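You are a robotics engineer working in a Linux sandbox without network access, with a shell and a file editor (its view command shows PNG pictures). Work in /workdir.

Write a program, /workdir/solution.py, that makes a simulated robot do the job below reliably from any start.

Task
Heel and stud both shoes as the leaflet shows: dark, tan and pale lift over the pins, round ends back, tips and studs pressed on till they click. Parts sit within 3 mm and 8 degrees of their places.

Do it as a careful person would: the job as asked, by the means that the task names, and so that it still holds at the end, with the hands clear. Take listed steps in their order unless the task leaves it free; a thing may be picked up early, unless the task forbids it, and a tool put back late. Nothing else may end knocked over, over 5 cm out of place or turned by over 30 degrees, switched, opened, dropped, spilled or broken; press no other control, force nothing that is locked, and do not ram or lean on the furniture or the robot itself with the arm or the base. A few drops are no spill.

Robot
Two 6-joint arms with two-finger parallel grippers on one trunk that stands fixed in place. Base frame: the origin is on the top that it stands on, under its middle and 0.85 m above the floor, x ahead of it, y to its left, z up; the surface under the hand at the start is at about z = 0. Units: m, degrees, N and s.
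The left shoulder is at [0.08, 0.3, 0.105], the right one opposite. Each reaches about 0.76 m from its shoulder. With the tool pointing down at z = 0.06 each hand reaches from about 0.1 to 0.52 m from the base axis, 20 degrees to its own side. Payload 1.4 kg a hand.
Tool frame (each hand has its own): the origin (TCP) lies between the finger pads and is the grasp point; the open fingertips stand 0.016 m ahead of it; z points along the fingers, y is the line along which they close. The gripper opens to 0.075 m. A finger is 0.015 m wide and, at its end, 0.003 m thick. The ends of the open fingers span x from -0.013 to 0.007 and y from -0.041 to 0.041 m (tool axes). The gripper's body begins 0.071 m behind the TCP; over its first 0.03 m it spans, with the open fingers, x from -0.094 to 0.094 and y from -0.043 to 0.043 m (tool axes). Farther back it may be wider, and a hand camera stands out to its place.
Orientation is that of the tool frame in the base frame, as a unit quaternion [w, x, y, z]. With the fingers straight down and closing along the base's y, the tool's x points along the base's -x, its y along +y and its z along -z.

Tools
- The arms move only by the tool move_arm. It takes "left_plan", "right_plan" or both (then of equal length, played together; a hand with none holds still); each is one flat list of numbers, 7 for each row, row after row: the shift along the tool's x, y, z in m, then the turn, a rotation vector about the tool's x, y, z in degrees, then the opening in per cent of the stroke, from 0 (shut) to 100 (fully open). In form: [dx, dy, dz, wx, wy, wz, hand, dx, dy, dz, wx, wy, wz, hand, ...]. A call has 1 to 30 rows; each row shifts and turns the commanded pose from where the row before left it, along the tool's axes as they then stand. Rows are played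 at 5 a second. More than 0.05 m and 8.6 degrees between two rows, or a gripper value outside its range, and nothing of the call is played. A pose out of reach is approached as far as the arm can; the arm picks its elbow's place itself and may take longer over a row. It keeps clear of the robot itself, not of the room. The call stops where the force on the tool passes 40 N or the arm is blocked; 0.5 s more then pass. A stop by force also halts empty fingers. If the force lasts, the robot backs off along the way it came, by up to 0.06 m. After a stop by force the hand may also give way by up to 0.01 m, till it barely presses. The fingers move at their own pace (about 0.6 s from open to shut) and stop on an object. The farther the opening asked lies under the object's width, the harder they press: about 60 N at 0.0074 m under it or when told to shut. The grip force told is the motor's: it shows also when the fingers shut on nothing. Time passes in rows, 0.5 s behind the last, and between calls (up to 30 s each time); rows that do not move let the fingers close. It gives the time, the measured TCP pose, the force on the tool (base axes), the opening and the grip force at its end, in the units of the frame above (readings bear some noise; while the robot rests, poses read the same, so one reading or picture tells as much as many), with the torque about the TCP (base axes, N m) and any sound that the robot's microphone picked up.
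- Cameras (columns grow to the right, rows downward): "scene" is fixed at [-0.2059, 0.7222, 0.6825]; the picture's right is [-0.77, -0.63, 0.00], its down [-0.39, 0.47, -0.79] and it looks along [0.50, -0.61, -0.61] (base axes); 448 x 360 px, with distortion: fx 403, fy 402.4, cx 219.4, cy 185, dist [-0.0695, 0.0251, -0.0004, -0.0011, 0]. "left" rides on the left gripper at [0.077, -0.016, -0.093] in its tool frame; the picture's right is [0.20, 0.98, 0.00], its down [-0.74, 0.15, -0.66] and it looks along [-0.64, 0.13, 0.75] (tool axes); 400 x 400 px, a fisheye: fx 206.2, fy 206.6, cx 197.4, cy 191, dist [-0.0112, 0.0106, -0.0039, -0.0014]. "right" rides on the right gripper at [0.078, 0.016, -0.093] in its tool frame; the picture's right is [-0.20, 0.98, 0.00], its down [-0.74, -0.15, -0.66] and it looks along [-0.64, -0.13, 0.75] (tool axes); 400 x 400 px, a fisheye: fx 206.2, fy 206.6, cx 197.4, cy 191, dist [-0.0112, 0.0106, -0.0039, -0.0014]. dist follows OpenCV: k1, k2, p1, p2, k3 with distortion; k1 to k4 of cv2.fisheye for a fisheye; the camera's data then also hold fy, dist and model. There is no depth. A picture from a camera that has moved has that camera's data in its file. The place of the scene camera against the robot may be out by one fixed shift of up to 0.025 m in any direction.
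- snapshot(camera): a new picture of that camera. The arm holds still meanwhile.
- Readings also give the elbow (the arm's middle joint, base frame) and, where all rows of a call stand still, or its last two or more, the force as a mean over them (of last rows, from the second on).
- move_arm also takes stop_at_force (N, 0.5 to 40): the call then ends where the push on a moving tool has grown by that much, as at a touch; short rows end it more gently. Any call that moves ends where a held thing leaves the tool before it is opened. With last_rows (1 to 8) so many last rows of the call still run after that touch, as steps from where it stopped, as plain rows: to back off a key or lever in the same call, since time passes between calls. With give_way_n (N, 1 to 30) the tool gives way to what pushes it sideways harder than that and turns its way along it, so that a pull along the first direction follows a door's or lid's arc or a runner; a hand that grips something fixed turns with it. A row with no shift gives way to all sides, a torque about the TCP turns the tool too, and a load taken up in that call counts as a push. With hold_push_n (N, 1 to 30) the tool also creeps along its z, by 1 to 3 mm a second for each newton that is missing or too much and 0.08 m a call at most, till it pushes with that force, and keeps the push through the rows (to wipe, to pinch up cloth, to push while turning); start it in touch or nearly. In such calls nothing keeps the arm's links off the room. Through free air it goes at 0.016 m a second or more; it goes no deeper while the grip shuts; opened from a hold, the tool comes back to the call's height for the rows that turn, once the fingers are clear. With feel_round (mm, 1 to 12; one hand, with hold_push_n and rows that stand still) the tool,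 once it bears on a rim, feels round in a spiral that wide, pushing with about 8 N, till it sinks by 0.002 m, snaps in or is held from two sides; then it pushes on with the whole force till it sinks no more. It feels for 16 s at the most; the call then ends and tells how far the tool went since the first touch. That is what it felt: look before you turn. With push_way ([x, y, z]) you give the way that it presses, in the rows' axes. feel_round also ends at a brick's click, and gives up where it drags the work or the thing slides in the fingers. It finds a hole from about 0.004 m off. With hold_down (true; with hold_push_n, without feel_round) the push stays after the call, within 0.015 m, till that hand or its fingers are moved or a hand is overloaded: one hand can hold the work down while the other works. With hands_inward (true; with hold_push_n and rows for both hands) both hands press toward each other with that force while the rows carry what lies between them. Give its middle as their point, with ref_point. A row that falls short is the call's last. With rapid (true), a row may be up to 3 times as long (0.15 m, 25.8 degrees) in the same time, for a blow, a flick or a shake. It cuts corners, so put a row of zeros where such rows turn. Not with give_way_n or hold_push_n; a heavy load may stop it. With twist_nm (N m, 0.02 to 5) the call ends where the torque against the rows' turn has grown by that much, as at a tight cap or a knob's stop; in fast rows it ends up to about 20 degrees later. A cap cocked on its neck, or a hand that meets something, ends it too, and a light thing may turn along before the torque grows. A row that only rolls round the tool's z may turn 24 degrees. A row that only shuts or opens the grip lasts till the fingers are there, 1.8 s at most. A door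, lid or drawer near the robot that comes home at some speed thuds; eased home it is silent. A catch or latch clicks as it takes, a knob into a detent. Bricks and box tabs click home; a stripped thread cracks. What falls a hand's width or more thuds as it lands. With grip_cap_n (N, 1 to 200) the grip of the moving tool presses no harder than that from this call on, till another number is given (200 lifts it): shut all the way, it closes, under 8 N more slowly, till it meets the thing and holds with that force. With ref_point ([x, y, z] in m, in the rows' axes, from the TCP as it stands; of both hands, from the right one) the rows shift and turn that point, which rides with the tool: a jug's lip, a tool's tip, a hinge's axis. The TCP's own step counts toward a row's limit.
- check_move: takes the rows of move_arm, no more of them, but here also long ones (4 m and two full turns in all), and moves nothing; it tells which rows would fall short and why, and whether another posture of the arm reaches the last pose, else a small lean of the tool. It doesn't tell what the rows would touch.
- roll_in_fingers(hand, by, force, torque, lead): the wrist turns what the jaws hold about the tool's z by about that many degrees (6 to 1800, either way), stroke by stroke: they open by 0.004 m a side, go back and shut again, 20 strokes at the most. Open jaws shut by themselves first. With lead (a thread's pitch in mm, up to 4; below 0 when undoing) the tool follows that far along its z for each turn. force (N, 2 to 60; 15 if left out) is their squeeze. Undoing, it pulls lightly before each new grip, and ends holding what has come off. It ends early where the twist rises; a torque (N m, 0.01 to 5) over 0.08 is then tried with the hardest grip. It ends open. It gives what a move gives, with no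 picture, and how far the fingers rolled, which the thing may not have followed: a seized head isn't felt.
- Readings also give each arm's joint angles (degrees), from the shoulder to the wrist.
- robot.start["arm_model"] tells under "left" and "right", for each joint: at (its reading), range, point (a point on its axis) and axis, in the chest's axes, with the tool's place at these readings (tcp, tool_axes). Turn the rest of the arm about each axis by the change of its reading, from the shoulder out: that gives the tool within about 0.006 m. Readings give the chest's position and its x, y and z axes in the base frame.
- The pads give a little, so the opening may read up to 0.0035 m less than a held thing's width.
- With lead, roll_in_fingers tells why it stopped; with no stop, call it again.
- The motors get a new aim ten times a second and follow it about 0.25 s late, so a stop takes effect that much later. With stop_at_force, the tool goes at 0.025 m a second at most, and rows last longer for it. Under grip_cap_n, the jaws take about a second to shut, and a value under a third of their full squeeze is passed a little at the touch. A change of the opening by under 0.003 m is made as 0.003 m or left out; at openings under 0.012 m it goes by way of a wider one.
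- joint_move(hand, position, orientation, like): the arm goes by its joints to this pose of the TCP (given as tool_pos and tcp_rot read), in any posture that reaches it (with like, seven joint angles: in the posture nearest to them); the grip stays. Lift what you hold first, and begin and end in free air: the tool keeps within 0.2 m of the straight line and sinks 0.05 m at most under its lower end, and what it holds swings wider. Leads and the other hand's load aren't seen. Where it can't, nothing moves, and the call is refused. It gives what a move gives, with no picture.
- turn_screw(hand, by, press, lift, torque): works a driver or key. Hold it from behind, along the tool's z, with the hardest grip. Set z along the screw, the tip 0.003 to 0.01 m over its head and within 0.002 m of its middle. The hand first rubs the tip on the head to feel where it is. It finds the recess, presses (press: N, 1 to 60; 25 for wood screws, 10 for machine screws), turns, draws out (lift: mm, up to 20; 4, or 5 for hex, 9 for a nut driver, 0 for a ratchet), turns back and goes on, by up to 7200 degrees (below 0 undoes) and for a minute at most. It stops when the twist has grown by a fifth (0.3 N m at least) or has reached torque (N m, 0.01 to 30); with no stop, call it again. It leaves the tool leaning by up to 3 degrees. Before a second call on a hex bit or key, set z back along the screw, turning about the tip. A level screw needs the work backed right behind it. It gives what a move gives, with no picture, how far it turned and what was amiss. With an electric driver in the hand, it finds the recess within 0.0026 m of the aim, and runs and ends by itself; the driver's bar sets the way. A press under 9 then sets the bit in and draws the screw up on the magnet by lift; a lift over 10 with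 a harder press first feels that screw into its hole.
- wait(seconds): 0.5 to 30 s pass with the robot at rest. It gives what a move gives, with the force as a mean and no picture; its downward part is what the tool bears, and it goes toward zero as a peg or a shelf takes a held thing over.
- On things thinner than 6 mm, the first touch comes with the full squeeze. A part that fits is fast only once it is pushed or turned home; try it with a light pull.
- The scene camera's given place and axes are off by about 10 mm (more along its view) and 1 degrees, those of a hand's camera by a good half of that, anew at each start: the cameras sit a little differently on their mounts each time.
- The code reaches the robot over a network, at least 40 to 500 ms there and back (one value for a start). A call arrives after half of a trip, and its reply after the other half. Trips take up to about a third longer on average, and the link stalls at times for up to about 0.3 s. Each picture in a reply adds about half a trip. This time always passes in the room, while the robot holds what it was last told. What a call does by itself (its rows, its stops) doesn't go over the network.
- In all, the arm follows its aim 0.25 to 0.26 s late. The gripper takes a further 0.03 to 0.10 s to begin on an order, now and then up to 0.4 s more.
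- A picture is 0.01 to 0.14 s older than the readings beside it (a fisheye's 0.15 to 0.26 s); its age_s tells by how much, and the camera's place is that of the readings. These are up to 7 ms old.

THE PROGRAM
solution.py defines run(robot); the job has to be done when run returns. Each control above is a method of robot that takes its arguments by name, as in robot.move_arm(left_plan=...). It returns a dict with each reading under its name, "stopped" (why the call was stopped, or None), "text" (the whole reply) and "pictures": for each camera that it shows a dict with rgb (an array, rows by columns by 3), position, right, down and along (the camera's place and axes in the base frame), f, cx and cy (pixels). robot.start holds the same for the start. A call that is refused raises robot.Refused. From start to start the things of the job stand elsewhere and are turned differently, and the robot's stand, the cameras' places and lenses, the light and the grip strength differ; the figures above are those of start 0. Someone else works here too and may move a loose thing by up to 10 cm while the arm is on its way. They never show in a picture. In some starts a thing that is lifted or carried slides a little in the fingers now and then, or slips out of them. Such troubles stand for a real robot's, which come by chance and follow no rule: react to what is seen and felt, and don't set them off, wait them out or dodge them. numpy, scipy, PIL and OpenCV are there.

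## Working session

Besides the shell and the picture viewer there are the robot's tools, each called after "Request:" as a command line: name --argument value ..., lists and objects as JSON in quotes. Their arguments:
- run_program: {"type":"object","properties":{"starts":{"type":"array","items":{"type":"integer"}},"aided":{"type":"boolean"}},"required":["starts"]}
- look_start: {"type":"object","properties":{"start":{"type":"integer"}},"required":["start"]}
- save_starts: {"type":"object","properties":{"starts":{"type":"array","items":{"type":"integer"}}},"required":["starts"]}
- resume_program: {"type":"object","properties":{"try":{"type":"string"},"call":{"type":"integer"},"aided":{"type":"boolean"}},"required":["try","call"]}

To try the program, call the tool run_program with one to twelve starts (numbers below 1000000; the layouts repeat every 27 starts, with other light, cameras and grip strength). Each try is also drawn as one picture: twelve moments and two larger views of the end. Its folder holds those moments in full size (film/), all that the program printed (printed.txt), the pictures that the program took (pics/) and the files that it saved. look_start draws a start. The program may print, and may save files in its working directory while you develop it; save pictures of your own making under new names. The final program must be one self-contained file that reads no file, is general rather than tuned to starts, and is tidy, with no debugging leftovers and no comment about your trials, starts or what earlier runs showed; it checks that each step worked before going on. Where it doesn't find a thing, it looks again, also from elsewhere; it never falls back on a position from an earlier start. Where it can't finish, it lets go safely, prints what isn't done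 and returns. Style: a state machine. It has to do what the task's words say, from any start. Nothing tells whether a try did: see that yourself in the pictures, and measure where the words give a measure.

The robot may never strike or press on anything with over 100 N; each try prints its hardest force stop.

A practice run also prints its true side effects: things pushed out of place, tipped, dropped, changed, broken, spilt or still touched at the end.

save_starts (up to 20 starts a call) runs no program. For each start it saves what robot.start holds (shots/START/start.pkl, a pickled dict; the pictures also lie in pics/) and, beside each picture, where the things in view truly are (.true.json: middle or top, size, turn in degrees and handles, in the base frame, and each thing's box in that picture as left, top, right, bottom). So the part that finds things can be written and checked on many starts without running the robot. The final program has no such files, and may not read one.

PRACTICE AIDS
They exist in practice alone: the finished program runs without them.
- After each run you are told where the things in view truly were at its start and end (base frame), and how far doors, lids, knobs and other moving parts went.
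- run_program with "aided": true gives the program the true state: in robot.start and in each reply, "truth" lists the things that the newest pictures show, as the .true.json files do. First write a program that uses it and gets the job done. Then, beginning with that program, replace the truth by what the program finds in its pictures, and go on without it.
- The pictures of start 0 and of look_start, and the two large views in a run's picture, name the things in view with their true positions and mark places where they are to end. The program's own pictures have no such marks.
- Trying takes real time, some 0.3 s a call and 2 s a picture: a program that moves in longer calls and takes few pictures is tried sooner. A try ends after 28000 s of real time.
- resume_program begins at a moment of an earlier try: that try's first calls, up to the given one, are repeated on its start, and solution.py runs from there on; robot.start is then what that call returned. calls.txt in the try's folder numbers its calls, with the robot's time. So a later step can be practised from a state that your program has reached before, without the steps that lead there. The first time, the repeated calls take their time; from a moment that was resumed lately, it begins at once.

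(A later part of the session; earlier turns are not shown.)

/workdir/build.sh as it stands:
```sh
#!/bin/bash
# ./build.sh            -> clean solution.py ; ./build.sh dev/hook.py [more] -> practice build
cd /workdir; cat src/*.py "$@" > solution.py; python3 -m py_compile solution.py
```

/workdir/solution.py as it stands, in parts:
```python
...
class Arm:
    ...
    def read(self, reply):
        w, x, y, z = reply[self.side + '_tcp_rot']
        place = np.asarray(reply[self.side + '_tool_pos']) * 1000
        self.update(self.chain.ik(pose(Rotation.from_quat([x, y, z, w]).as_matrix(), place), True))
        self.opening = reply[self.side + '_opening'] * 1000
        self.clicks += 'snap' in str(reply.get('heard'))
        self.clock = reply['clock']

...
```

```bash
cd /workdir && cat src/j_work.py
```

```text
# ---------------------------------------------------------------------------- handling the parts

class Work:
    """What an arm does with its parts.  `held` is the pose in the tool's frame of the part in its fingers."""
    REGRIP, HARD = 30, 400

    def __init__(self, bench):
        self.bench, self.arm, self.jack, self.belief = bench, bench.arm, bench.jack, bench.arm.belief
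        self.sign = self.arm.chain.sign
        self.part = self.held = self.tracked = self.shape = self.place = None
        self.levels = {14}

    def pose(self, p, heading, lean):
        """A tool pose given for the left arm, mirrored for the right one."""
        return tool_pose(np.multiply(p, [1, self.sign, 1]), heading * self.sign, lean)

    def prepare(self, shape, place):
        self.shape, self.place = shape, place

    @property
    def target(self):
        """The pose in the room that the next part is to have."""
        return self.belief.thing(Belief.JACK) @ self.place

    def sight(self, slot, shape, view, share):
        """Fit a shape where it is expected, and learn from the fit if it is a good one."""
        arm = self.arm
        fit = Sighting(view, shape, *self.belief.expect(slot, arm.q, arm.way))
        good = fit.share > share and fit.count >= 12 and fit.surprise < 6
        if good:
            self.belief.learn(slot, arm.q, arm.way, fit.Z, fit.information, fit.pull)
            view.pose = arm.camera
        return good

    def mask_load(self, view):
        if self.held is not None:
            view.free &= ~view.cover(apply(inv(self.belief.mount()) @ self.held, self.shape.corners), 4)

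    def see_jack(self, view):
        self.mask_load(view)
        for _ in range(2):
            if self.sight(Belief.JACK, self.jack, view, 0.55):
                self.bench.to_jack = inv(self.belief.thing(Belief.JACK))
                return True
            self.belief.loosen(Belief.DRIFT, 3 * Belief.WANDER)
        return False

    def find_jack(self, view):
        self.mask_load(view)
        guess = pose(p=[255, 30, 0])
        for T in placings(view, self.jack, [moved(guess, [0, 0, 0, 0, 0, yaw]) for yaw in range(-20, 21, 4)],
                          square(108, 4), 3.0)[:4]:
            self.belief.place(Belief.JACK, T, [15, 15, 0.1, 0.05, 0.05, 4])
            if self.sight(Belief.JACK, self.jack, view, 0.65):
                self.bench.to_jack = inv(self.belief.thing(Belief.JACK))
                return True
        return False

    def is_loose(self, part, view):
        """Whether a part can lie where a picture shows it, and is not one of those that are fitted."""
        at, eye = apply(self.bench.to_jack, [part.middle, view.pose[:3, 3]])
        if any(length(np.cross(apply(T, shape.middle) - eye, unit(at - eye))) < 0.4 * shape.radius + 7
               for shape, T in self.jack.fitted if shape is part.shape):
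            return False
        if part.on_shoe:
            return self.jack.distance(at, False) < part.shape.radius + 5
        return not self.jack.hides(at[None], eye, 20)[0]

    def loose_parts(self, view):
        return [part for level in self.levels for part in self.detect(TopView(view, level)) if self.is_loose(part, view)]

    def find(self, part, view):
        """Correct a part's pose by a picture.  False if it is not there."""
        return self.locate(part, view) and (not part.on_shoe or self.is_loose(part, view))

    def askew(self, view):
        return []

    def take_stock(self, view):
        """Bring the list of loose parts up to date with a picture."""
        bench, eye = self.bench, view.pose[:3, 3]
        missed = [part for part in bench.parts if part.shape in self.SHAPES]
        for new in self.loose_parts(view):
            if any(new.overlaps(other) for other in bench.parts if other not in missed):
                continue
            apart = [length(np.cross(old.middle - eye, unit(new.middle - eye))) + 99 * (old.shape is not new.shape)
                     for old in missed]
            if min(apart, default=99) < 0.4 * new.shape.radius + 10:
                old = missed.pop(int(np.argmin(apart)))
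                old.seen, old.plain = min(old.seen + 1, 3), old.plain or new.plain
                self.merge(old, new, view)
            else:
                bench.parts.append(new)
        for part in missed:
            around = part.middle + (part.shape.radius + 8) * CIRCLE
            if any(part.overlaps(other) for other in bench.parts if other not in missed):
                part.seen = 0
            elif view.at(around)[1].all() and unit(eye - part.middle)[2] > 0.7:
                part.seen -= 1
        bench.parts = [part for part in bench.parts if part.seen > 0]

    def track(self, part):
        """Let the filter follow this part."""
        if part is self.tracked and length(self.belief.thing(Belief.PART)[:3, 3] - part.T[:3, 3]) < 3:
            self.belief.loosen(Belief.PART, [1, 1, 0.5, 1, 1, 1])
        else:
            self.belief.place(Belief.PART, part.T, [5, 5, 5, 3, 3, 4])
        self.tracked = part

    def settle(self, part):
        """Use what is known of the height at which a part rests."""

    @staticmethod
    def leeway(part):
        """How far above their aim the fingers may stop and still get a good grip."""
        return 2.5 if part.shape is STUD and part.T[2, 2] > 0.5 else 4.5

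    def lay(self, part, settled):
        """List the part that the fingers have just let go."""
        part.T, part.seen, part.bad_grips, self.held = settled, 3, [], None
        self.bench.enter(part)

    def grip_cost(self, part, grip):
        T, held = self.grip_pose(part, grip)
        opening, floor = self.opening(part.shape, held), self.bottom(part.shape, part.T) + 6
        cost = self.bench.cost(T, opening, part, floor)
        if cost < np.inf:
            cost += 3 * self.bench.cost(shifted(T, 50 * UP), opening, part)
        likeness = [abs(wrapped(grip[0] - bad[0])) / 2 + abs(grip[1] - bad[1]) for bad in part.bad_grips]
        return cost + sum(max(25 - gap, 0) for gap in likeness)

    def way_in(self, part, grip):
        """The level offset at which the fingers come down, to slide in from there to a part that lies against a thing."""
        T, held = self.grip_pose(part, grip)
        opening, floor = self.opening(part.shape, held), self.bottom(part.shape, part.T) + 6
        offsets = np.outer([0, 8, -8], unit(np.cross(T[:3, 1], UP)))
        costs = [self.bench.cost(shifted(T, offset), opening, part, floor) + 20 * offset.any() for offset in offsets]
        return offsets[np.argmin(costs)]

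    def plan(self, part, thorough=True):
        """Yield the grips of a part with what each costs till the part can be fitted, the cheapest first."""
        grips, onward = dict(self.grips(part)), {}
        helds = {grip: self.grip_pose(part, grip)[1] for grip in grips}
        queue = sorted((extra + self.REGRIP * (not self.ready(helds[grip])), 0, grip) for grip, extra in grips.items())
        while queue and queue[0][0] < self.HARD:
            cost, stage, grip = heapq.heappop(queue)
            held = helds[grip]
            if stage == 0:
                heapq.heappush(queue, (cost + self.grip_cost(part, grip), 1, grip))
            elif stage == 1 and not self.ready(held):
                key = tuple(np.round(self.grip_key(held)))
                if key not in onward:
                    ways = self.ways_down(part, held) if thorough else [(self.stages(held) * self.REGRIP,)]
                    onward[key] = ways[0][0] if ways else np.inf
                heapq.heappush(queue, (cost + onward[key], 2, grip))
            else:
                yield cost, grip

    def ways_down(self, part, held):
        """Cost, tool pose and resulting pose for each way to lay a held part down, the best first."""
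        ways, opening = [], self.opening(part.shape, held)
        rim = apply(held, part.shape.rim[::5])
        for spot in self.bench.spots(part):
            radial = bearing(spot - self.arm.chain.base)
            for released, settled, grips, extra in self.lay_downs(part.shape, held, spot, radial):
                T = released @ inv(held)
                cost = extra + self.bench.cost(T, opening, part, spot[2] + 6, rim) + length(spot - part.middle) / 40
                if cost < self.HARD:
                    retakes = (self.grip_pose(Part(part.shape, settled), grip)[0] for grip in grips)
                    cost += min(self.bench.cost(retake, opening, part, spot[2] + 6) for retake in retakes)
                    ways.append((cost, T, settled))
        return sorted((way for way in ways if way[0] < self.HARD), key=lambda way: way[0])

    def load(self):
        return [] if self.held is None else apply(self.held, self.shape.corners[::6])

    def grips_part(self):
        """Whether the fingers stand as far apart as the held part is wide."""
        return self.least_width() - 6 < self.arm.opening < self.width(self.shape, self.held) + 4

    @staticmethod
    def width(shape, held):
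        return np.ptp(apply(held, shape.corners)[:, 1])

    def opening(self, shape, held):
        return min(self.width(shape, held) + 17, Hand.STROKE)

    @staticmethod
    def bottom(shape, T):
        points = np.vstack([shape.corners, STEM_END]) if shape is STUD else shape.corners
        return apply(T, points)[:, 2].min()

    def check(self):
        """Look at the held part and the shoes.  False if the part is gone or has turned too far to be fitted."""
        view = self.arm.look()
        if not self.measure(view):
            return False
        self.see_jack(view)
        return self.ready(self.held, 5)

    def servo(self, aim, near_enough):
        """Bring the held part to aim(), a pose in the room, looking after each move."""
        for _ in range(4):
            self.arm.steer(aim() @ inv(self.held), 4)
            if not self.check():
                return False
            if near_enough(difference(self.arm.tool @ self.held, aim())):
                break
        return True


class HeelWork(Work):
    """The lifts and tips: gripped lengthwise, and slid onto the pins from the arm's own side."""
    SHAPES, SQUEEZE, MISS = HEELS, 30, (1.6, 1.6)

    @staticmethod
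    def detect(top):
        return [Part(shape, T) for shape, T in top.heels()]

    @staticmethod
    def merge(old, new, view):
        if length(new.middle - view.pose[:3, 3]) < 280 or length(new.middle - old.middle) > 12:
            old.T = new.T

    def locate(self, part, view):
        if not self.sight(Belief.PART, part.shape, view, 0.6):
            return False
        part.T = self.belief.thing(Belief.PART)
        return part.shape in (heel_kinds(view, part.T) or HEELS)

    @staticmethod
    def grips(part):
        """Headings and leans of the hand, each with a cost.  Skew grips serve to get a part out of a corner."""
        leans = (20, 0), (27, 3), (10, 4), (0, 12), (-12, 20), (-22, 28), (-31, 36)
        return [((heading + skew, lean), extra + (40 + abs(skew)) * (skew != 0))
                for heading, skew, (lean, extra) in product((-90, 0, 90, 180), range(-30, 31, 15), leans)]

    @staticmethod
    def grip_pose(part, grip):
        """The tool's pose for a grip, and the part's pose in the tool's frame."""
        (heading, lean), shape, T = grip, part.shape, part.T
        if angle(T[:3, 2], UP) < 5:
            T = pose(rot(UP * bearing(T[:3, 0])), T[:3, 3])
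        pinch = Hand.pinch(lean, 2.4 if shape is TIP else 3.3)
        held = inv(tool_pose(shape.middle if abs(wrapped(2 * heading)) > 90 else 6 * X, heading, lean, pinch))
        across = apply(held, shape.corners)[:, 1]
        held[1, 3] -= (across.min() + across.max()) / 2
        return T @ inv(held), held

    def ready(self, held, slack=0):
        return self.sign * held[1, 0] > 0.98 and 2 - slack < np.arcsin(-held[0, 2]) / RAD < 32 + slack

    def least_width(self):
        return np.ptp(self.shape.corners[:, :2], axis=0).min()

    @staticmethod
    def grip_key(held):
        return np.r_[2 * held[1, :2], 5 * held[0, 2]]

    @staticmethod
    def stages(held):
        return 0.3

    def lay_downs(self, shape, held, spot, radial):
        for yaw in radial + 90 * self.sign + np.arange(-90, 91, 15):
            T = pose(rot(UP * yaw), spot + UP * shape.height / 2 - rot(UP * yaw) @ shape.middle)
            yield T, T, [(-90 * self.sign, 20)], 0

    def measure(self, view):
        """Find the held part in a picture: first where it was, then as if it had slid."""
        to_camera = inv(self.belief.mount())
        turn = np.kron(np.eye(2), to_camera[:3, :3])
        fits = []
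        for spread in ([0.6, 0.4, 0.6, 0.5, 1.2, 0.5], [4, 1, 4, 2, 8, 2]):
            covariance = turn @ np.diag(np.square(spread)) @ turn.T
            fits.append(Sighting(view, self.shape, to_camera @ self.held, covariance))
        fit = max(fits, key=lambda fit: fit.share + 0.1 * fit.holes + 0.08 * (fit is fits[0]))
        if fit.share > 0.6:
            self.held = inv(to_camera) @ fit.Z
        return self.grips_part()

    @property
    def on_pins(self):
        """How far above its place the part stands when it rests on the pins' ends."""
        return Jack.PIN_TOP + self.shape.height / 2 - self.place[2, 3]

    @property
    def above(self):
        return (self.arm.tool @ self.held - self.target)[2, 3]

    def hover(self, height, miss=(0, 0)):
        return shifted(self.target, [miss[1], miss[0], self.on_pins + height])

    def thread(self, miss):
        """Lower the part onto the pins, aiming off by `miss`.  True if it went on."""
        arm, tip = self.arm, self.shape is TIP
        if not self.servo(lambda: self.hover(4, miss),
                          lambda off: length(off[:2]) < 0.9 and abs(off[2]) < 2.5 and length(off[3:]) < 2.5):
            return False
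        arm.rise(self.on_pins - self.above - (6 if tip else 9), 2.5)
        if self.above > self.on_pins - (2 if tip else 5.5):
            arm.wobble(self.held[:3, 3], 3.5, 2)
        if not tip:
            if self.above > self.on_pins - 4.5:
                return False
            arm.rise(-self.above - 3, 6)
            if self.above > 2:
                arm.wobble(self.held[:3, 3], 6, 1.5)
        felt = self.above
        if not self.check():
            return False
        off = difference(arm.tool @ self.held, self.target)
        return length(off[:2]) < 3.2 and max(off[2], felt - 1) < (3 if tip else 5) and length(off[3:]) < 8

    def in_place(self, view):
        fit = Sighting(view, self.shape, *in_camera(view, self.target, [1.5, 1.5, 2, 2, 2, 3]))
        off = difference(view.pose @ fit.Z, self.target)
        return self.shape in heel_kinds(view, view.pose @ fit.Z) and length(off[:3]) < 4 and length(off[3:]) < 8

    def askew(self, view):
        """A list with the part that lies over its place without being on the pins, if there is one."""
        guesses = [shifted(self.target, self.on_pins * share * UP) for share in (0.5, 1)]
        fits = [Sighting(view, self.shape, *in_camera(view, T, [4, 4, 3, 10, 10, 10]))
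                for T in placings(view, self.shape, guesses, square(14, 2), 1.5)]
        fits = [fit for fit in fits if fit.share > 0.62 and self.shape in heel_kinds(view, view.pose @ fit.Z)]
        return [Part(self.shape, view.pose @ max(fits, key=lambda fit: fit.share).Z)] if fits else []

    def tap_pose(self):
        return apply(self.target, self.shape.middle + UP * self.shape.height / 2), -90 * self.sign, 12

    def shoe_views(self):
        """Tool poses that show the next place and what lies near it, and the height at which that would lie."""
        return [tool_pose(self.target[:3, 3] * [1, 1, 0] + 195 * UP, -90 * self.sign, 25)], Jack.PIN_TOP + 3


class StudWork(Work):
    """The studs: gripped by the head at a slant, and dragged over the sole till the stem drops into its hole.

    A stud rests on its stem, on stem and rim, on its side or on its head: RESTS are those tilts.
    """
    SHAPES, SQUEEZE, MISS, SLANT = (STUD,), 55, (2.5, 5), 35
    RESTS = np.array([0, 42, 90, 180])
    LEANS = {0: 35, 42: -7, 90: -15, 180: -30}
    TILTS = np.arccos(-Outline.AXES[:, 2]) / RAD
    ODDNESS = np.minimum(np.abs(TILTS[:, None] - RESTS) / 1.5 + [0, 2, 2, 2], 9).min(1)
    least_lean = 28

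    def prepare(self, shape, place):
        """Also find the least lean of the hand with which the arm reaches this hole."""
        super().prepare(shape, place)
        hole, ahead = self.mouth()
        postures = ((lean, self.belief.joints(tool_pose(hole + 5 * UP, bearing(ahead), lean, Hand.pinch(35, 3))))
                    for lean in range(28, 42))
        self.least_lean = next((lean for lean, q in postures if q is not None and q[2] > 36), 42)

    def detect(self, top):
        parts = []
        for outline in top.studs():
            parts.append(Part(STUD, pose(p=outline.centre)))
            parts[-1].plain = outline.agreed >= 29
            self.project(parts[-1], outline)
        return parts

    def merge(self, old, new, view):
        if new.outline.toward[2] > 0.7 and old is not self.tracked:
            self.project(old, new.outline)

    def orient(self, part, outline):
        """Add an outline to what is known of where a stud's stem points, and give the weights of the axes."""
        trust = np.interp(outline.toward[2], [0.3, 0.7], [4, 18]) * np.clip((outline.agreed - 12) / 20, 0.1, 1)
        news = trust * np.tanh((outline.cost - outline.cost.min()) / trust)
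        part.outline, part.evidence = outline, np.minimum(part.evidence - np.min(part.evidence), 14) + news
        weights = Outline.weights(self.ODDNESS + part.evidence)
        stem = unit(weights @ Outline.AXES)
        tilt = angle(stem, -UP)
        rest = self.RESTS[np.abs(self.RESTS - tilt).argmin()]
        part.T = stud_pose(part.middle, self.tilted(rest if abs(rest - tilt) < 14 else tilt, bearing(stem)))
        return weights

    def project(self, part, outline):
        """Put a stud where its line of sight meets the height at which it rests."""
        centre = self.orient(part, outline) @ outline.centres
        ground = Jack.SOLE if part.on_shoe else 8 * (self.bench.ground.beside(centre)[0] < 0)
        height = part.T[2, 3] - self.bottom(STUD, part.T) + ground
        part.T[:3, 3] = centre + outline.toward * (height - centre[2]) / outline.toward[2]

    @staticmethod
    def tilted(tilt, heading):
        return compass(heading) * np.sin(tilt * RAD) - UP * np.cos(tilt * RAD)

    def lay(self, part, settled):
        turned = np.arccos(np.clip(Outline.AXES @ -settled[:3, 2], -1, 1)) / RAD
        part.evidence = (turned / 12) ** 2 * self.square(self.held)
        super().lay(part, settled)

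    def locate(self, part, view):
        arm, outline = self.arm, Outline(view, view.pose, part.middle, 7)
        if outline.agreed < 15:
            return False
        centre, information = outline.information(self.orient(part, outline), True)
        seen, turn = inv(view.pose) @ pose(p=centre), view.pose[:3, :3]
        information = turn.T @ information @ turn
        expected, covariance = self.belief.expect(Belief.PART, arm.q, arm.way)
        gap = (seen - expected)[:3, 3]
        moved_off = gap @ np.linalg.solve(covariance[:3, :3] + np.linalg.inv(information), gap) > 16
        self.belief.loosen(Belief.PART, np.r_[np.full(3, 6 if moved_off else 0.15), 0, 0, 0])
        self.belief.learn(Belief.PART, arm.q, arm.way, seen, np.pad(information, (0, 3)))
        part.T[:3, 3] = self.belief.thing(Belief.PART)[:3, 3]
        return True

    def settle(self, part):
        """Use that a stud lies on the table, on the rack's plate, in one of the rack's holes or on a sole."""
        on_plate = np.clip(-self.bench.ground.beside(part.middle)[0] / 10, -1, 1)
        heights = part.T[2, 3] - self.bottom(STUD, part.T) + Jack.SOLE * part.on_shoe + np.array([0, 8, 12, 6])
        oddness = np.array([5, 5, 10, 6]) + on_plate * np.array([5, -5, -5, 0]) + 15 * (heights > part.ceiling)
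        self.belief.rest(heights, [0.7, 0.7, 0.7, 8], oddness)
        part.T[:3, 3], part.ceiling = self.belief.thing(Belief.PART)[:3, 3], np.inf

    def grips(self, part):
        """Headings and leans of the hand, each with a cost.  Skew grips serve to get a stud out of a corner."""
        stem = -part.T[:3, 2]
        tilt = angle(stem, -UP)
        skews = {bearing(stem) + turn: abs(wrapped(2 * turn)) / 2 * np.sin(tilt * RAD) ** 2 for turn in range(0, 360, 12)}
        direct = max(self.SLANT, self.least_lean) - round(tilt)
        leans = {-30, -15, 5, 20, 35, max(direct, -30)}
        return [((heading, lean), (0.6 * skew if skew < 12.5 else 70) + (tilt < 66) * abs(lean - direct) / 4)
                for (heading, skew), lean in product(skews.items(), leans)]

    def grip_pose(self, part, grip):
        """The tool's pose for a grip, and the stud's pose in the tool's frame once the fingers have squared it."""
        heading, lean = grip
        depth = np.interp(angle(part.T[:3, 2], UP), [45, 90], [2.9, 5])
        T = tool_pose(part.middle, heading, lean, Hand.pinch(lean, depth))
        held = inv(T) @ part.T
        return T, stud_pose(held[:3, 3], unit(-held[:3, 2] * [1, not self.square(held), 1]))

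    @staticmethod
    def square(held):
        """Whether the stem is about square to the line along which the fingers close."""
        return abs(held[1, 2]) < 0.35

    def least_width(self):
        return 18 if self.square(self.held) else 10

    @staticmethod
    def slant(held):
        """The angle from the fingers to the stem, toward the camera."""
        return np.arctan2(-held[0, 2], -held[2, 2]) / RAD

    def ready(self, held, slack=0):
        return self.square(held) and self.least_lean - 5 - slack < self.slant(held) < 46 + slack

    def grip_key(self, held):
        return [self.slant(held) / 10]

    def stages(self, held):
        return 1.3 * (abs(self.slant(held)) > 95) + 0.3

    @staticmethod
    def width(shape, held):
        return 18 + 2 * abs(held[1, 2])

    def lay_downs(self, shape, held, spot, radial):
        slant = self.slant(held)
        for tilt, slack, extra in ((0, 4, 5), (42, 16, 0), (90, 24, 1.2 * self.REGRIP), (180, 20, 2.4 * self.REGRIP)):
            for side in (1, -1):
                ideal = wrapped(slant - side * tilt)
                lean = np.clip(ideal, -20, 38)
                if abs(lean - ideal) > slack or side < 0 and tilt % 180 == 0:
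                    continue
                for heading in radial + np.arange(-100, 101, 25):
                    released = tool_pose(spot, heading, lean, held[:3, 3]) @ held
                    released = shifted(released, UP * (spot[2] - self.bottom(shape, released)))
                    onward = radial + np.array([0, 70, -70]) if tilt % 180 == 0 else [heading + 90 - 90 * side]
                    settled = stud_pose(released[:3, 3], self.tilted(tilt, onward[0] + 180))
                    settled = shifted(settled, UP * (spot[2] - self.bottom(shape, settled)))
                    yield released, settled, [(way, self.LEANS[tilt]) for way in onward], extra + abs(lean - ideal) / 3

    def measure(self, view):
        """Find the held stud in a picture: first where it was, then as if it had slid."""
        if not self.square(self.held):
            return self.grips_part()
        outline, prior = Outline(view, self.belief.mount(), self.held[:3, 3], 2), np.diag([1.2, 0.6, 1.2]) ** 2
        if outline.agreed < 13:
            slid = [Outline(view, self.belief.mount(), self.held[:3, 3] + way * UP, 2) for way in (-10, -7, -4, 4)]
            slid = max(slid, key=lambda other: other.agreed)
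            if slid.agreed > max(outline.agreed + 2, 10) and length(slid.plane @ (slid.centre - self.held[:3, 3])) > 3:
                outline, prior = slid, np.diag([4, 0.6, 4]) ** 2
        if outline.agreed >= 9:
            turned = np.arccos(np.clip(Outline.AXES @ -self.held[:3, 2], -1, 1)) / RAD
            cocked = np.minimum((Outline.AXES[:, 1] / 0.06) ** 2, 3 + (Outline.AXES[:, 1] / 0.25) ** 2)
            weights = Outline.weights(outline.cost + np.minimum((turned / 4) ** 2, 4 + turned / 4) + 99 * (turned > 35)
                                      + cocked)
            centre, information = outline.information(weights, False)
            before = np.clip(self.held[:3, 3], [-20, -0.7, -20], [20, 0.7, 20])
            centre = before + np.linalg.solve(information + np.linalg.inv(prior), information @ (centre - before))
            stem = weights @ Outline.AXES
            stem[1] = np.clip(stem[1], -0.3, 0.3) * (abs(stem[1]) > 0.1)
            self.held = stud_pose(centre, unit(stem))
        return self.grips_part()

    def mouth(self):
        """The mouth of the hole, and the level direction from the arm toward it."""
        hole = apply(self.target, -5 * UP)
        return hole, unit((hole - self.arm.chain.base) * [1, 1, 0])

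    def hover(self, height, miss=(0, 0)):
        """The stud's pose with its stem's end just beyond the hole, tilted forward but not to either side."""
        hole, ahead = self.mouth()
        side = np.cross(UP, ahead)
        R = (tool_pose(hole, bearing(ahead), min(self.slant(self.held) + 15, 52)) @ self.held)[:3, :3]
        R = rot(ahead * np.arctan2(R[:, 2] @ side, R[2, 2]) / RAD) @ R
        return pose(R, hole + (5 + miss[1]) * ahead + miss[0] * side + height * UP - R @ STEM_END)

    def thread(self, miss):
        """Drag the tilted stem back over its hole and stand it up.  True if it went in."""
        arm, ahead = self.arm, self.mouth()[1]
        side = np.cross(UP, ahead)
        if not self.servo(lambda: self.hover(7, miss),
                          lambda off: abs(off[:3] @ side) < 1.2 and abs(off[:3] @ ahead) < 2.5 and abs(off[2]) < 5):
            return False
        end, slant = apply(self.held, STEM_END), self.slant(self.held)
        arm.rise(self.mouth()[0][2] - apply(arm.tool, end)[2] - 5, 2.5)
        T, aims = arm.chain.fk(arm.q), []
        for k in range(13):
            force = -3.5 * UP - 2 * min(1, k / 4) * ahead + 1.5 * np.cos(90 * k * RAD) * side
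            aims.append(arm.pushing(arm.chain.ik(shifted(T, -k * ahead), True), end, force))
        arm.play(aims)
        T, aims = arm.chain.fk(arm.q), []
        swing = np.arctan2(arm.tool[:3, 2] @ ahead, -arm.tool[2, 2]) / RAD - max(slant + 2, self.least_lean - 2)
        for k in range(14):
            R = rot(side * swing * np.clip((k - 2) / 10, 0, 1)) @ T[:3, :3]
            force = -6 * UP + (k < 13) * (2 * compass(60 * k) - ahead)
            aims.append(arm.pushing(arm.chain.ik(pose(R, apply(T, end) - R @ end), True), end, force))
        arm.play(aims)
        for again in (True, False):
            if not self.check():
                return False
            off = apply(arm.tool @ self.held, STEM_END) - self.mouth()[0]
            if off[2] < -2.5 and abs(off @ side) < 2.5 and abs(off @ ahead) < 4.5:
                return True
            if not again or length(off[:2]) > 3:
                return False
            arm.wobble(end, 4, 3)

    def in_place(self, view):
        centre = self.target[:3, 3]
        outline = Outline(view, view.pose, centre, 4)
        if outline.agreed < 12:
            return False
        weights = Outline.weights(outline.cost + (self.TILTS / 6) ** 2)
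        return length(np.cross(weights @ outline.centres - centre, outline.toward)) < 3

    def tap_pose(self):
        return apply(self.target, 4.5 * UP), bearing(self.mouth()[1]), max(33, self.least_lean + 2)

    def shoe_views(self):
        spans = np.sign(self.place[1, 3]) * np.array([Jack.SPAN, -Jack.SPAN])
        middles = apply(self.belief.thing(Belief.JACK), [[45, span, 210] for span in spans])
        return [tool_pose(p, bearing(p - self.arm.chain.base), 45) for p in middles], Jack.SOLE + 9
```

```bash
cd /workdir && cat src/k_job.py; cat dev/hook.py
```

```text
# ---------------------------------------------------------------------------- the job

class Job:
    """The state machine.  Each state is a method that returns the next one."""
    JACK_VIEWS = [([250, 120, 215], -60, 35), ([215, 170, 188], -100, 27), ([205, 70, 212], -15, 34),
                  ([300, 150, 215], -70, 35), ([180, 120, 215], -50, 30)]
    TABLE_VIEWS = [([385, 290, 140], 0, 3), ([290, 300, 145], 50, 3), ([230, 370, 145], 18, 2),
                   ([230, 215, 145], -26, 2), ([190, 410, 125], -20, -3), ([190, 240, 125], 18, -1),
                   ([270, 260, 125], -86, 3), ([400, 230, 165], -40, 10), ([390, 440, 145], 23, 12),
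                   ([270, 470, 130], 64, -1), ([170, 470, 145], 57, 3)]
    PARKING = ([300, 320, 150], 0, 15)
    MISSES = np.array([(0, 0), (0, 0), (0, 0), (1, 0), (0, 0), (0, 0), (-1, 0), (0, 1), (0, 0), (0, -1), (1, 0), (-1, 0)])
    MOST_TRIES, MOST_STOPS, MOST_TIME = 30, 10, 3600

    def __init__(self, robot):
        self.jack = Jack()
        self.todo = self.jack.places()
        self.benches = {side: Bench(Arm(robot, side), self.jack) for side in ('left', 'right')}
        self.side, self.work = 'left', HeelWork(self.benches['left'])
        self.grip, self.doubts = None, []
        self.struck, self.unsure = False, True
        self.tries = self.searches = self.misses = self.taps = self.clicks = self.stops = 0

    @property
    def arm(self):
        return self.work.arm

    @property
    def bench(self):
        return self.work.bench

    @property
    def shape(self):
        return self.todo[0][0]

    @property
    def fast(self):
        """Whether the part at the next place has clicked, or needs no click."""
        return self.arm.clicks > self.clicks or self.shape not in (TIP, STUD)

    def run(self):
        state = self.calibrate
        while state:
            try:
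                state = state()
            except (Stopped, self.arm.robot.Refused, ValueError) as stop:
                self.struck = isinstance(stop, Stopped) and stop.struck
                self.stops += 1 if self.struck else 0.4
                spare = self.MOST_STOPS + 5 - self.stops
                state = self.recover if spare > 2 else self.finish if spare > 0 else None
        self.report()

    def calibrate(self):
        """Find the jack, and with it how the arm and its camera differ from their readings."""
        if not self.sight_jack():
            return self.finish
        return self.survey if self.work.held is None else self.route

    def sight_jack(self):
        work, arm, good = self.work, self.arm, 0
        if self.bench.to_jack is None:
            work.sight(None, Fingers(arm.opening), arm.look(), 0.5)
        else:
            arm.belief.doubt()
        for view_pose in 2 * self.JACK_VIEWS:
            self.bench.travel(work.pose(*view_pose), load=work.load())
            view = arm.look()
            if good and work.see_jack(view):
                good += 1
            elif good < 2 and work.find_jack(view):
                good = 1
            else:
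                continue
            self.bench.ground.add(view)
            if good == 3:
                break
        self.unsure = good < 2
        if not self.unsure:
            self.bench.mark_known()
        return not self.unsure

    def survey(self):
        """Map the arm's side of the table and list the loose parts there."""
        self.work.part = None
        for view_pose in self.TABLE_VIEWS[3::-1]:
            self.take_stock(self.work.pose(*view_pose))
        return self.choose

    def inspect(self):
        """A part has got away: see whether it is in its place after all, or lies on the shoes."""
        work = self.work
        if not self.sight_jack():
            return self.finish
        poses, level = work.shoe_views()
        work.levels.add(level)
        for T in poses:
            self.bench.travel(T, Hand.STROKE)
            view = self.arm.look()
            work.see_jack(view)
            if T is poses[0] and work.in_place(view):
                return self.judge(True)
            work.take_stock(view)
            for part in work.askew(view):
                self.bench.enter(part)
        if self.arm.clicks > self.clicks:
            return self.judge(False)
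        return self.choose if any(part.on_shoe for part in self.bench.parts) else self.survey

    def take_stock(self, T):
        """List what shows from a pose, or from as near to it as there is room."""
        poses = [shifted(T, [0, self.work.sign * out, up])
                 for out, up in ((0, 0), (15, 0), (30, 5), (45, 10), (60, 10), (0, 20), (-30, 10))]
        lacks = [np.inf if q is None else max(10 - self.bench.gaps(q, Hand.STROKE).min(), 0)
                 for q in map(self.arm.belief.joints, poses)]
        if min(lacks) > 12:
            return
        self.bench.travel(poses[np.argmin(lacks)], Hand.STROKE)
        view = self.arm.look()
        self.bench.ground.add(view)
        self.bench.ground.rebuild(self.bench.parts)
        self.work.take_stock(view)
        self.bench.ground.rebuild(self.bench.parts)

    def search(self):
        """No part for the next place is known: look from elsewhere, and at last with the other arm."""
        views = self.TABLE_VIEWS + self.JACK_VIEWS
        rounds, view = divmod(self.searches, len(views) + 1)
        self.searches += 1
        if view < len(views):
            self.take_stock(self.work.pose(*views[view]))
        elif rounds < 2:
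            self.side = 'left' if self.side == 'right' else 'right'
        else:
            return self.finish
        return self.choose

    def change_over(self):
        """Go on with the other arm, or with the other kind of part."""
        if self.side != self.arm.side:
            self.park()
        self.work = (StudWork if self.shape is STUD else HeelWork)(self.benches[self.side])
        self.clicks, self.unsure = self.arm.clicks, True
        return self.calibrate

    def choose(self):
        """Pick the part for the next place that is easiest to take."""
        work = self.work
        work.part = None
        if self.tries >= self.MOST_TRIES or self.stops >= self.MOST_STOPS or self.arm.clock > self.MOST_TIME:
            return self.finish
        if self.side != self.arm.side or self.shape not in work.SHAPES:
            return self.change_over
        if self.unsure:
            return self.calibrate
        work.prepare(*self.todo[0])
        ranked = []
        for part in self.bench.parts:
            if part.shape is self.shape and part.plain and part.failures < 3 + self.searches / 2:
                doubt = 40 * part.failures + 60 * (part.seen < 2) - 200 * part.on_shoe
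                ranked += [(cost + doubt, part) for cost, _ in islice(work.plan(part, False), 1)]
        if not ranked:
            return self.search
        work.part = min(ranked, key=lambda pair: pair[0])[1]
        return self.reach

    def reach(self):
        """Settle on a grip, go over the part and look whether it is still as known."""
        work, arm, part = self.work, self.arm, self.work.part
        self.grip, self.tries = None, self.tries + 1
        inward = unit((arm.chain.base - part.middle) * [1, 1, 0])
        for _, grip in islice(work.plan(part), 30):
            T, held = work.grip_pose(part, grip)
            if arm.allows([shifted(T, 55 * UP), T, shifted(T, 4 * inward - 6 * UP)]):
                self.grip = grip
                break
        if self.grip is None:
            part.failures += 2
            return self.choose
        self.bench.travel(shifted(T, 55 * UP), work.opening(part.shape, held))
        view = arm.look()
        work.take_stock(view)
        work.track(part)
        if not work.find(part, view):
            return self.forget
        self.bench.enter(part)
        return self.close_in if self.grip_suits(held) else self.rethink

    def grip_suits(self, planned):
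        """Whether the grip still fits the part.  One that keeps looking different is taken as it lies."""
        work, part = self.work, self.work.part
        T, held = work.grip_pose(part, self.grip)
        alike = angle((inv(T) @ part.T)[:3, 2], planned[:3, 2]) < 20 and angle(held[:3, 2], planned[:3, 2]) < 9
        return (alike or part.failures > 3) and work.grip_cost(part, self.grip) < work.HARD

    def rethink(self):
        """The part lies otherwise than was thought."""
        self.work.part.failures += 0.7
        return self.choose

    def forget(self):
        """The part is not where it was: drop it from the list."""
        self.bench.parts = [part for part in self.bench.parts if part is not self.work.part]
        return self.choose

    def close_in(self):
        """Come down on the part in steps, correcting by a picture after each."""
        work, arm, part = self.work, self.arm, self.work.part
        planned = work.grip_pose(part, self.grip)[1]
        aside = work.way_in(part, self.grip)
        for height, pace in ((18, 10), (0, 4), (0, 2), (0, 2), (0, 2)):
            if pace == 4 and aside.any():
                arm.steer(shifted(work.grip_pose(part, self.grip)[0], aside), pace)
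            T = shifted(work.grip_pose(part, self.grip)[0], height * UP + aside * (height > 0))
            arm.steer(T, pace)
            if length((arm.tool - T)[:3, 3]) > 9:
                return self.back_off
            found = work.find(part, arm.look())
            if height and not found:
                return self.forget
            if not self.grip_suits(planned):
                arm.rise(30)
                return self.rethink
            if height:
                work.settle(part)
            off = difference(arm.tool, work.grip_pose(part, self.grip)[0])
            if not height and (not found or -2 < off[2] < 1 and length(off[:2]) < 2):
                break
        slack = min(part.failures / 2, 2)
        near = length(off[:2]) < 3 + slack + length(aside) / 5 and -4 < off[2] < work.leeway(part) + slack
        return self.grasp if near else self.back_off

    def back_off(self):
        """This grip does not work: something is in the hand's way, or the fingers shut on nothing."""
        part = self.work.part
        part.failures += 1
        part.bad_grips.append(self.grip)
        self.arm.rise(30)
        return self.choose

    def grasp(self):
        """Shut the fingers, lift the part and check that it came along."""
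        work, arm, part = self.work, self.arm, self.work.part
        held = inv(arm.tool) @ part.T
        work.held = pose(work.grip_pose(part, self.grip)[1][:3, :3], held[:3, 3])
        work.held[1, 3] -= apply(work.held, part.shape.middle)[1]
        work.tracked = None
        arm.fingers(0, grip_cap_n=work.SQUEEZE)
        if not work.grips_part():
            arm.fingers(work.opening(part.shape, work.held))
            work.held, part.evidence, part.ceiling = None, 0, part.T[2, 3] - 2
            return self.back_off
        self.bench.strike(part)
        arm.rise(30, 8)
        return self.route

    def route(self):
        """Decide, from how the part sits in the fingers, whether it can be fitted so."""
        work = self.work
        if not work.measure(self.arm.look()):
            return self.lose
        if self.stops >= self.MOST_STOPS:
            return self.turn
        if self.unsure:
            return self.calibrate
        return self.carry if work.ready(work.held) else self.turn

    def turn(self):
        """Lay the part down so that the next grip is a better one."""
        work, arm, part = self.work, self.arm, self.work.part
        ways = (way for way in work.ways_down(part, work.held)[:10] if arm.allows([shifted(way[1], 25 * UP), way[1]]))
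        _, T, settled = next(ways, (0, part.T @ inv(work.held), part.T))
        self.bench.travel(shifted(T, 25 * UP), load=work.load())
        if not work.measure(arm.look()):
            return self.lose
        arm.steer(shifted(T, UP * (work.bottom(part.shape, settled) - work.bottom(part.shape, T @ work.held) - 2)), 4)
        settled = shifted(settled, (arm.tool @ work.held - settled)[:3, 3] * [1, 1, 0])
        arm.fingers(work.opening(part.shape, work.held))
        work.lay(part, settled)
        arm.rise(30, 10)
        work.track(part)
        work.locate(part, arm.look())
        return self.choose

    def carry(self):
        work = self.work
        self.bench.travel(work.hover(16) @ inv(work.held), load=work.load())
        self.taps, self.clicks = 0, self.arm.clicks
        return self.fit if work.check() else self.route

    def fit(self):
        """Get the part onto its pins or into its hole, aiming a little differently after a miss."""
        work, arm = self.work, self.arm
        went_on = work.thread(self.MISSES[self.misses % len(self.MISSES)] * work.MISS)
        if not work.grips_part():
            return self.lose
        return self.seat if went_on or arm.clicks > self.clicks else self.miss

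    def miss(self):
        """The part has not gone on: lift it for another try, or for another grip."""
        work, arm = self.work, self.arm
        self.misses += 1
        arm.rise(max((work.hover(14) - arm.tool @ work.held)[2, 3], 0), 6)
        arm.anchor()
        if not work.measure(arm.look()):
            return self.lose
        if self.misses % 4 == 0 or not work.ready(work.held, 3):
            return self.turn
        return self.calibrate if self.misses % 4 == 2 else self.fit

    def seat(self):
        """Press a tip or stud home, and let go."""
        work, arm = self.work, self.arm
        if not self.fast:
            arm.press(work.held[:3, 3], 27)
        if not self.fast and self.shape is TIP and self.misses < 6:
            return self.miss
        arm.fingers(work.width(self.shape, work.held) + 9)
        work.held = None
        arm.rise(25, 8)
        arm.anchor()
        return self.verify

    def verify(self):
        """Check by a picture that the part is in its place, and by its click that it is fast."""
        work, arm = self.work, self.arm
        if length((arm.tool - work.target)[:3, 3]) > 90:
            return self.inspect
        view = arm.look()
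        work.see_jack(view)
        return self.judge(True) if work.in_place(view) else self.inspect

    def judge(self, there):
        """The state that follows when the part has been seen in its place, or only been heard."""
        if not self.fast and self.taps < 3:
            return self.tap
        if not (there and self.fast):
            self.doubts.append(self.name(self.todo[0]))
        return self.advance

    def tap(self):
        """Press on the part with the shut fingertips."""
        work, arm = self.work, self.arm
        self.taps += 1
        top, heading, lean = work.tap_pose()
        at = Hand.CORNERS[0] - X
        arm.steer(tool_pose(top + 16 * UP, heading, lean, at), 10)
        arm.anchor()
        if apply(arm.tool, at)[2] < top[2] + 5:
            arm.rise(20)
            return self.verify
        arm.fingers(0)
        work.see_jack(arm.look())
        arm.steer(tool_pose(work.tap_pose()[0] - 3 * UP, heading, lean, at), 3)
        arm.press(at, 28 + 2 * self.taps)
        arm.rise(28, 8, 30)
        return self.verify

    def advance(self):
        """Go on to the next place: the left arm has the heels, the right one the studs."""
        self.jack.fitted.append(self.todo.pop(0))
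        self.tries = self.searches = self.misses = self.stops = self.taps = 0
        for part in self.bench.parts:
            part.failures /= 2
        self.clicks, self.work.part = self.arm.clicks, None
        if not self.todo:
            return self.finish
        self.side = 'right' if self.shape is STUD else 'left'
        return self.choose

    def lose(self):
        """The part has left the fingers.  Near its place it may have gone in all the same."""
        work, arm = self.work, self.arm
        opening, work.held = work.width(self.shape, work.held) + 9, None
        arm.fingers(opening)
        arm.rise(20, 8)
        return self.verify

    def recover(self):
        """A move was stopped: get clear, and go on from what the fingers hold."""
        work, arm = self.work, self.arm
        if self.struck:
            self.unsure = True
            arm.retreat(40)
        arm.anchor()
        if work.held is not None:
            return self.route if work.grips_part() else self.lose
        if self.stops >= self.MOST_STOPS or not self.todo:
            return self.finish
        if work.part in self.bench.parts:
            work.part.failures += 1
            work.part.bad_grips += [self.grip] * (self.grip is not None)
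        elif work.part is not None:
            return self.verify
        return self.choose

    def finish(self):
        """Set a part that is still held down on what is under it, and take the hand clear."""
        work, arm = self.work, self.arm
        if work.held is not None:
            T, opening = arm.tool @ work.held, work.opening(self.shape, work.held)
            under = T[:3, 3] - np.outer(np.arange(T[2, 3] - 12), UP)
            room = np.r_[self.bench.distance(under) < 5, True].argmax()
            work.held = None
            with suppress(Stopped):
                arm.rise(-room, 8)
            arm.fingers(opening)
            arm.rise(40)
        self.park()

    def park(self):
        self.bench.travel(self.work.pose(*self.PARKING), Hand.STROKE)

    @staticmethod
    def name(item):
        shape, place = item
        return f"{shape.name} on the {'left' if place[1, 3] > 0 else 'right'} shoe"

    def report(self):
        if self.doubts:
            print('Not confirmed:', ', '.join(self.doubts))
        if self.todo:
            print('Not done:', ', '.join(self.name(item) for item in self.todo))
        if not self.todo and not self.doubts:
            print('Both shoes are heeled and studded.')


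def run(robot):
    Job(robot).run()


# ======== practice hook
import pickle, time, traceback
np.set_printoptions(precision=1, suppress=True, linewidth=220)
LOG, OUT = [], open('verbose.txt', 'w')
def note(*a): print(*a, file=OUT, flush=True)
def strip(r):
    if not isinstance(r, dict): return r
    r = dict(r)
    if r.get('pictures'): r['pictures'] = {k: dict(p, rgb=cv2.imencode('.png', np.asarray(p['rgb']))[1]) for k, p in r['pictures'].items()}
    return r
class Recorder:
    def __init__(s, robot): s.robot, s.start, s.Refused = robot, robot.start, robot.Refused; LOG.append(('start', {}, strip(robot.start))); s.truth = robot.start.get('truth') or []; s.clock = 0
    def __getattr__(s, name):
        def call(**kw):
            try: r = getattr(s.robot, name)(**kw)
            except s.robot.Refused as ex: LOG.append((name, kw, str(ex))); note('   REFUSED', name, ex); raise
            LOG.append((name, kw, strip(r))); s.truth = r.get('truth') or s.truth; s.clock = r.get('clock', s.clock)
            if r.get('stopped'): note('   STOPPED', name, r['stopped'])
            if r.get('heard'): note('   HEARD', r['heard'], 'call', len(LOG) - 1)
            return r
        return call
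def wrap(cls, name, after, before=None):
    f = getattr(cls, name)
    def g(s, *a, **k):
        pre = before(s, *a, **k) if before else None
        try: r = f(s, *a, **k)
        except ValueError: note('   VALUEERROR', traceback.format_exc()[-700:]); print('VALUEERROR'); raise
        after(s, r, pre, *a, **k); return r
    g.__name__ = name; setattr(cls, name, g)
def hook(robot):
    TJ = [x for x in robot.truth if 'jack' in x['name']]
    J = pose(rot(UP * (TJ[0]['yaw'] + 90)), [TJ[0]['centre'][0] * 1000, TJ[0]['centre'][1] * 1000, 0]) if TJ else None
    def true(w, shape, T):
        if J is None: return ''
        G = w.belief.thing(Belief.JACK) @ inv(J); c = apply(T, shape.middle - 3.5 * UP * (shape is STUD))
        xs = [x for x in robot.truth if shape.name.split()[0] in x['name']]
        if not xs: return 'no truth'
        x = min(xs, key=lambda x: length(apply(G, np.array(x['centre']) * 1000) - c)); e = c - apply(G, np.array(x['centre']) * 1000)
        return '| err %s tilt %.0f/%d' % (e, angle(T[:3, 2], UP), x['tilt']) + ('' if shape is STUD else ' dyaw %.0f' % wrapped(bearing(T[:3, 0]) - bearing(G[:3, 0]) - x['yaw'] - 90))
    F = []
    wrap(Sighting, '__init__', lambda s, r, p, *a, **k: F.append('%.2f/%d/h%d/s%.1f' % (s.share, s.count, s.holes, s.surprise)))
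    wrap(Outline, '__init__', lambda s, r, p, *a, **k: F.append('o%d' % s.agreed))
    clear = lambda *a, **k: F.clear()
    wrap(Work, 'see_jack', lambda s, r, p, v: note('   jack', r, *F, '#%d' % (len(LOG) - 1), *([] if s.held is None else ['held at', (inv(s.target) @ s.arm.tool @ s.held)[:3, 3], true(s, s.part.shape, s.arm.tool @ s.held)])), clear)
    wrap(Work, 'find_jack', lambda s, r, p, v: note('   find_jack', r, *F, s.belief.thing(Belief.JACK)[:3, 3]), clear)
    wrap(Work, 'take_stock', lambda s, r, p, v: note('   stock #%d' % (len(LOG) - 1), *['%s(%.0f,%.0f|%.0f)x%d' % (q.shape.name[:2], *q.middle[:2], angle(q.T[:3, 2], UP) if q.shape is STUD else bearing(q.T[:3, 0]), q.seen) for q in s.bench.parts]))
    plan = Work.plan
    def noted(s, part, thorough=True):
        for c, g in plan(s, part, thorough):
            if thorough: note('   plan', part.shape.name, part.middle, '%.0f:%.0f/%.0f' % (c, *g))
            yield c, g
    Work.plan = noted
    wrap(Work, 'ways_down', lambda s, r, p, part, held: s.held is not None and note('   ways', ['%.0f:%s t%.0f' % (c, T[:3, 3], angle(S[:3, 2], UP)) for c, T, S in r[:2]]))
    for W in (HeelWork, StudWork):
        wrap(W, 'locate', lambda s, r, p, part, v: note('   locate', r, *F, '#%d' % (len(LOG) - 1), part.middle, 'off', (s.arm.tool - s.grip_pose(part, JOB.grip)[0])[:3, 3], true(s, part.shape, part.T)), clear)
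        wrap(W, 'measure', lambda s, r, p, v: note('   measure', r, *F, '#%d' % (len(LOG) - 1), 'open %.1f' % s.arm.opening, s.held[:3, 3], 'slant %.0f' % StudWork.slant(s.held)), clear)
        wrap(W, 'thread', lambda s, r, p, miss: note('   thread', r, miss, (inv(s.target) @ s.arm.tool @ s.held)[:3, 3], true(s, s.part.shape, s.arm.tool @ s.held)))
        wrap(W, 'in_place', lambda s, r, p, v: note('   in_place', r, *F, '#%d' % (len(LOG) - 1), true(s, s.part.shape, s.target)), clear)
    wrap(StudWork, 'settle', lambda s, r, p, part: note('   settle %.1f -> %.1f board %.0f' % (p, part.T[2, 3], s.bench.ground.beside(part.middle)[0])), lambda s, part: part.T[2, 3])
    Stopped.__init__ = lambda s, why: note('   RAISE', why)
    wrap(Work, 'way_in', lambda s, r, p, *a: r.any() and note('   way_in', r))
    wrap(HeelWork, 'askew', lambda s, r, p, v: note('   askew', *F, [(q.middle, true(s, q.shape, q.T)) for q in r]), clear)
    wrap(Arm, 'wobble', lambda s, r, p, *a: note('   wobble', a[1:], (s.tool - p)[:3, 3]), lambda s, *a: s.tool)
    wrap(Arm, 'press', lambda s, r, p, *a: note('   press', a[1:], difference(s.tool, p), LOG[-2][2].get(s.side + '_force')), lambda s, *a: s.tool)
    for name in 'calibrate survey search choose reach rethink back_off forget close_in grasp route turn carry fit miss seat verify tap advance lose recover finish inspect change_over'.split():
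        wrap(Job, name, lambda *a: None, lambda s, name=name: note('%s t=%.0f call=%d todo=%d' % (name.upper(), robot.clock, len(LOG) - 1, len(s.todo))) or STATES.append(name))
STATES = []
def run(robot):
    global JOB
    robot = Recorder(robot); t = time.time(); hook(robot); JOB = Job(robot)
    try: SETUP(JOB) if 'SETUP' in globals() else None; JOB.run()
    except Exception: print(traceback.format_exc()[-900:]); note(traceback.format_exc())
    finally:
        pickle.dump(LOG, open('log.pkl', 'wb'))
        print('real %.0f robot %.0f cpu %.0f' % (time.time() - t, robot.clock, time.process_time()), {k: STATES.count(k) for k in 'search rethink back_off forget grasp turn fit tap lose recover change_over'.split() if k in STATES})
```

```bash
cd /workdir && ./build.sh && awk 'length>120{print FILENAME": "FNR": "length}' src/*.py; python3 - <<'P'
import ast,re,collections
src=open('solution.py').read(); t=ast.parse(src)
names=collections.Counter(re.findall(r'[A-Za-z_]\w*',src))
for n in ast.walk(t):
    if isinstance(n,(ast.FunctionDef,ast.ClassDef)) and names[n.name]<2: print('unused',n.name)
    if isinstance(n,ast.Name) and isinstance(n.ctx,ast.Store) and names[n.id]<2: print('unused var',n.id,n.lineno)
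    if isinstance(n,ast.Attribute) and isinstance(n.ctx,ast.Store) and names[n.attr]<2: print('unused attr',n.attr,n.lineno)
for f in ast.walk(t):
    if isinstance(f,ast.FunctionDef):
        st={n.id for n in ast.walk(f) if isinstance(n,ast.Name) and isinstance(n.ctx,ast.Store)}|{a.arg for a in f.args.args}
        ld={n.id for n in ast.walk(f) if isinstance(n,ast.Name) and isinstance(n.ctx,ast.Load)}
        u=st-ld-{'_','self','cls'}
        if u: print(f.name,f.lineno,u)
print([f.name for f in ast.walk(t) if isinstance(f,ast.FunctionDef) and not ast.get_docstring(f) and f.end_lineno-f.lineno>7])
P
cat tmp/ed.py; python3 -m pyflakes solution.py 2>&1 | head
```

```text
src/d_shapes.py: 30: 123
src/g_find.py: 175: 122
src/g_find.py: 185: 127
src/i_bench.py: 154: 122
src/i_bench.py: 188: 125
src/i_bench.py: 190: 122
src/j_work.py: 72: 121
src/j_work.py: 135: 122
src/j_work.py: 425: 122
src/k_job.py: 14: 122
unused rays
unused var SAG 617
unused var SLACK 617
brighter_outside 364 {'far_inner', 'far_outer'}
holes 382 {'eye'}
askew 1476 {'view'}
settle 1510 {'part'}
grips 1632 {'part'}
stages 1661 {'held'}
lay_downs 1664 {'held'}
merge 1764 {'view'}
width 1860 {'shape'}
['__init__', '__init__', 'edges', '__init__', 'heel_fits', '__init__', 'rim', 'fit', '__init__', 'add', 'rebuild', 'find_jack', 'locate', 'lay_downs', 'run', 'sight_jack']
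def sub(f,*pairs):
    f='/workdir/'+(f if '/' in f else [p for p in __import__('glob').glob('src/%s_*.py'%f,root_dir='/workdir')][0]); s=open(f).read()
    for a,b in zip(pairs[::2],pairs[1::2]):
        assert s.count(a)==1,(f,s.count(a),a)
        s=s.replace(a,b)
    open(f,'w').write(s)
python3.13: No module named pyflakes
```

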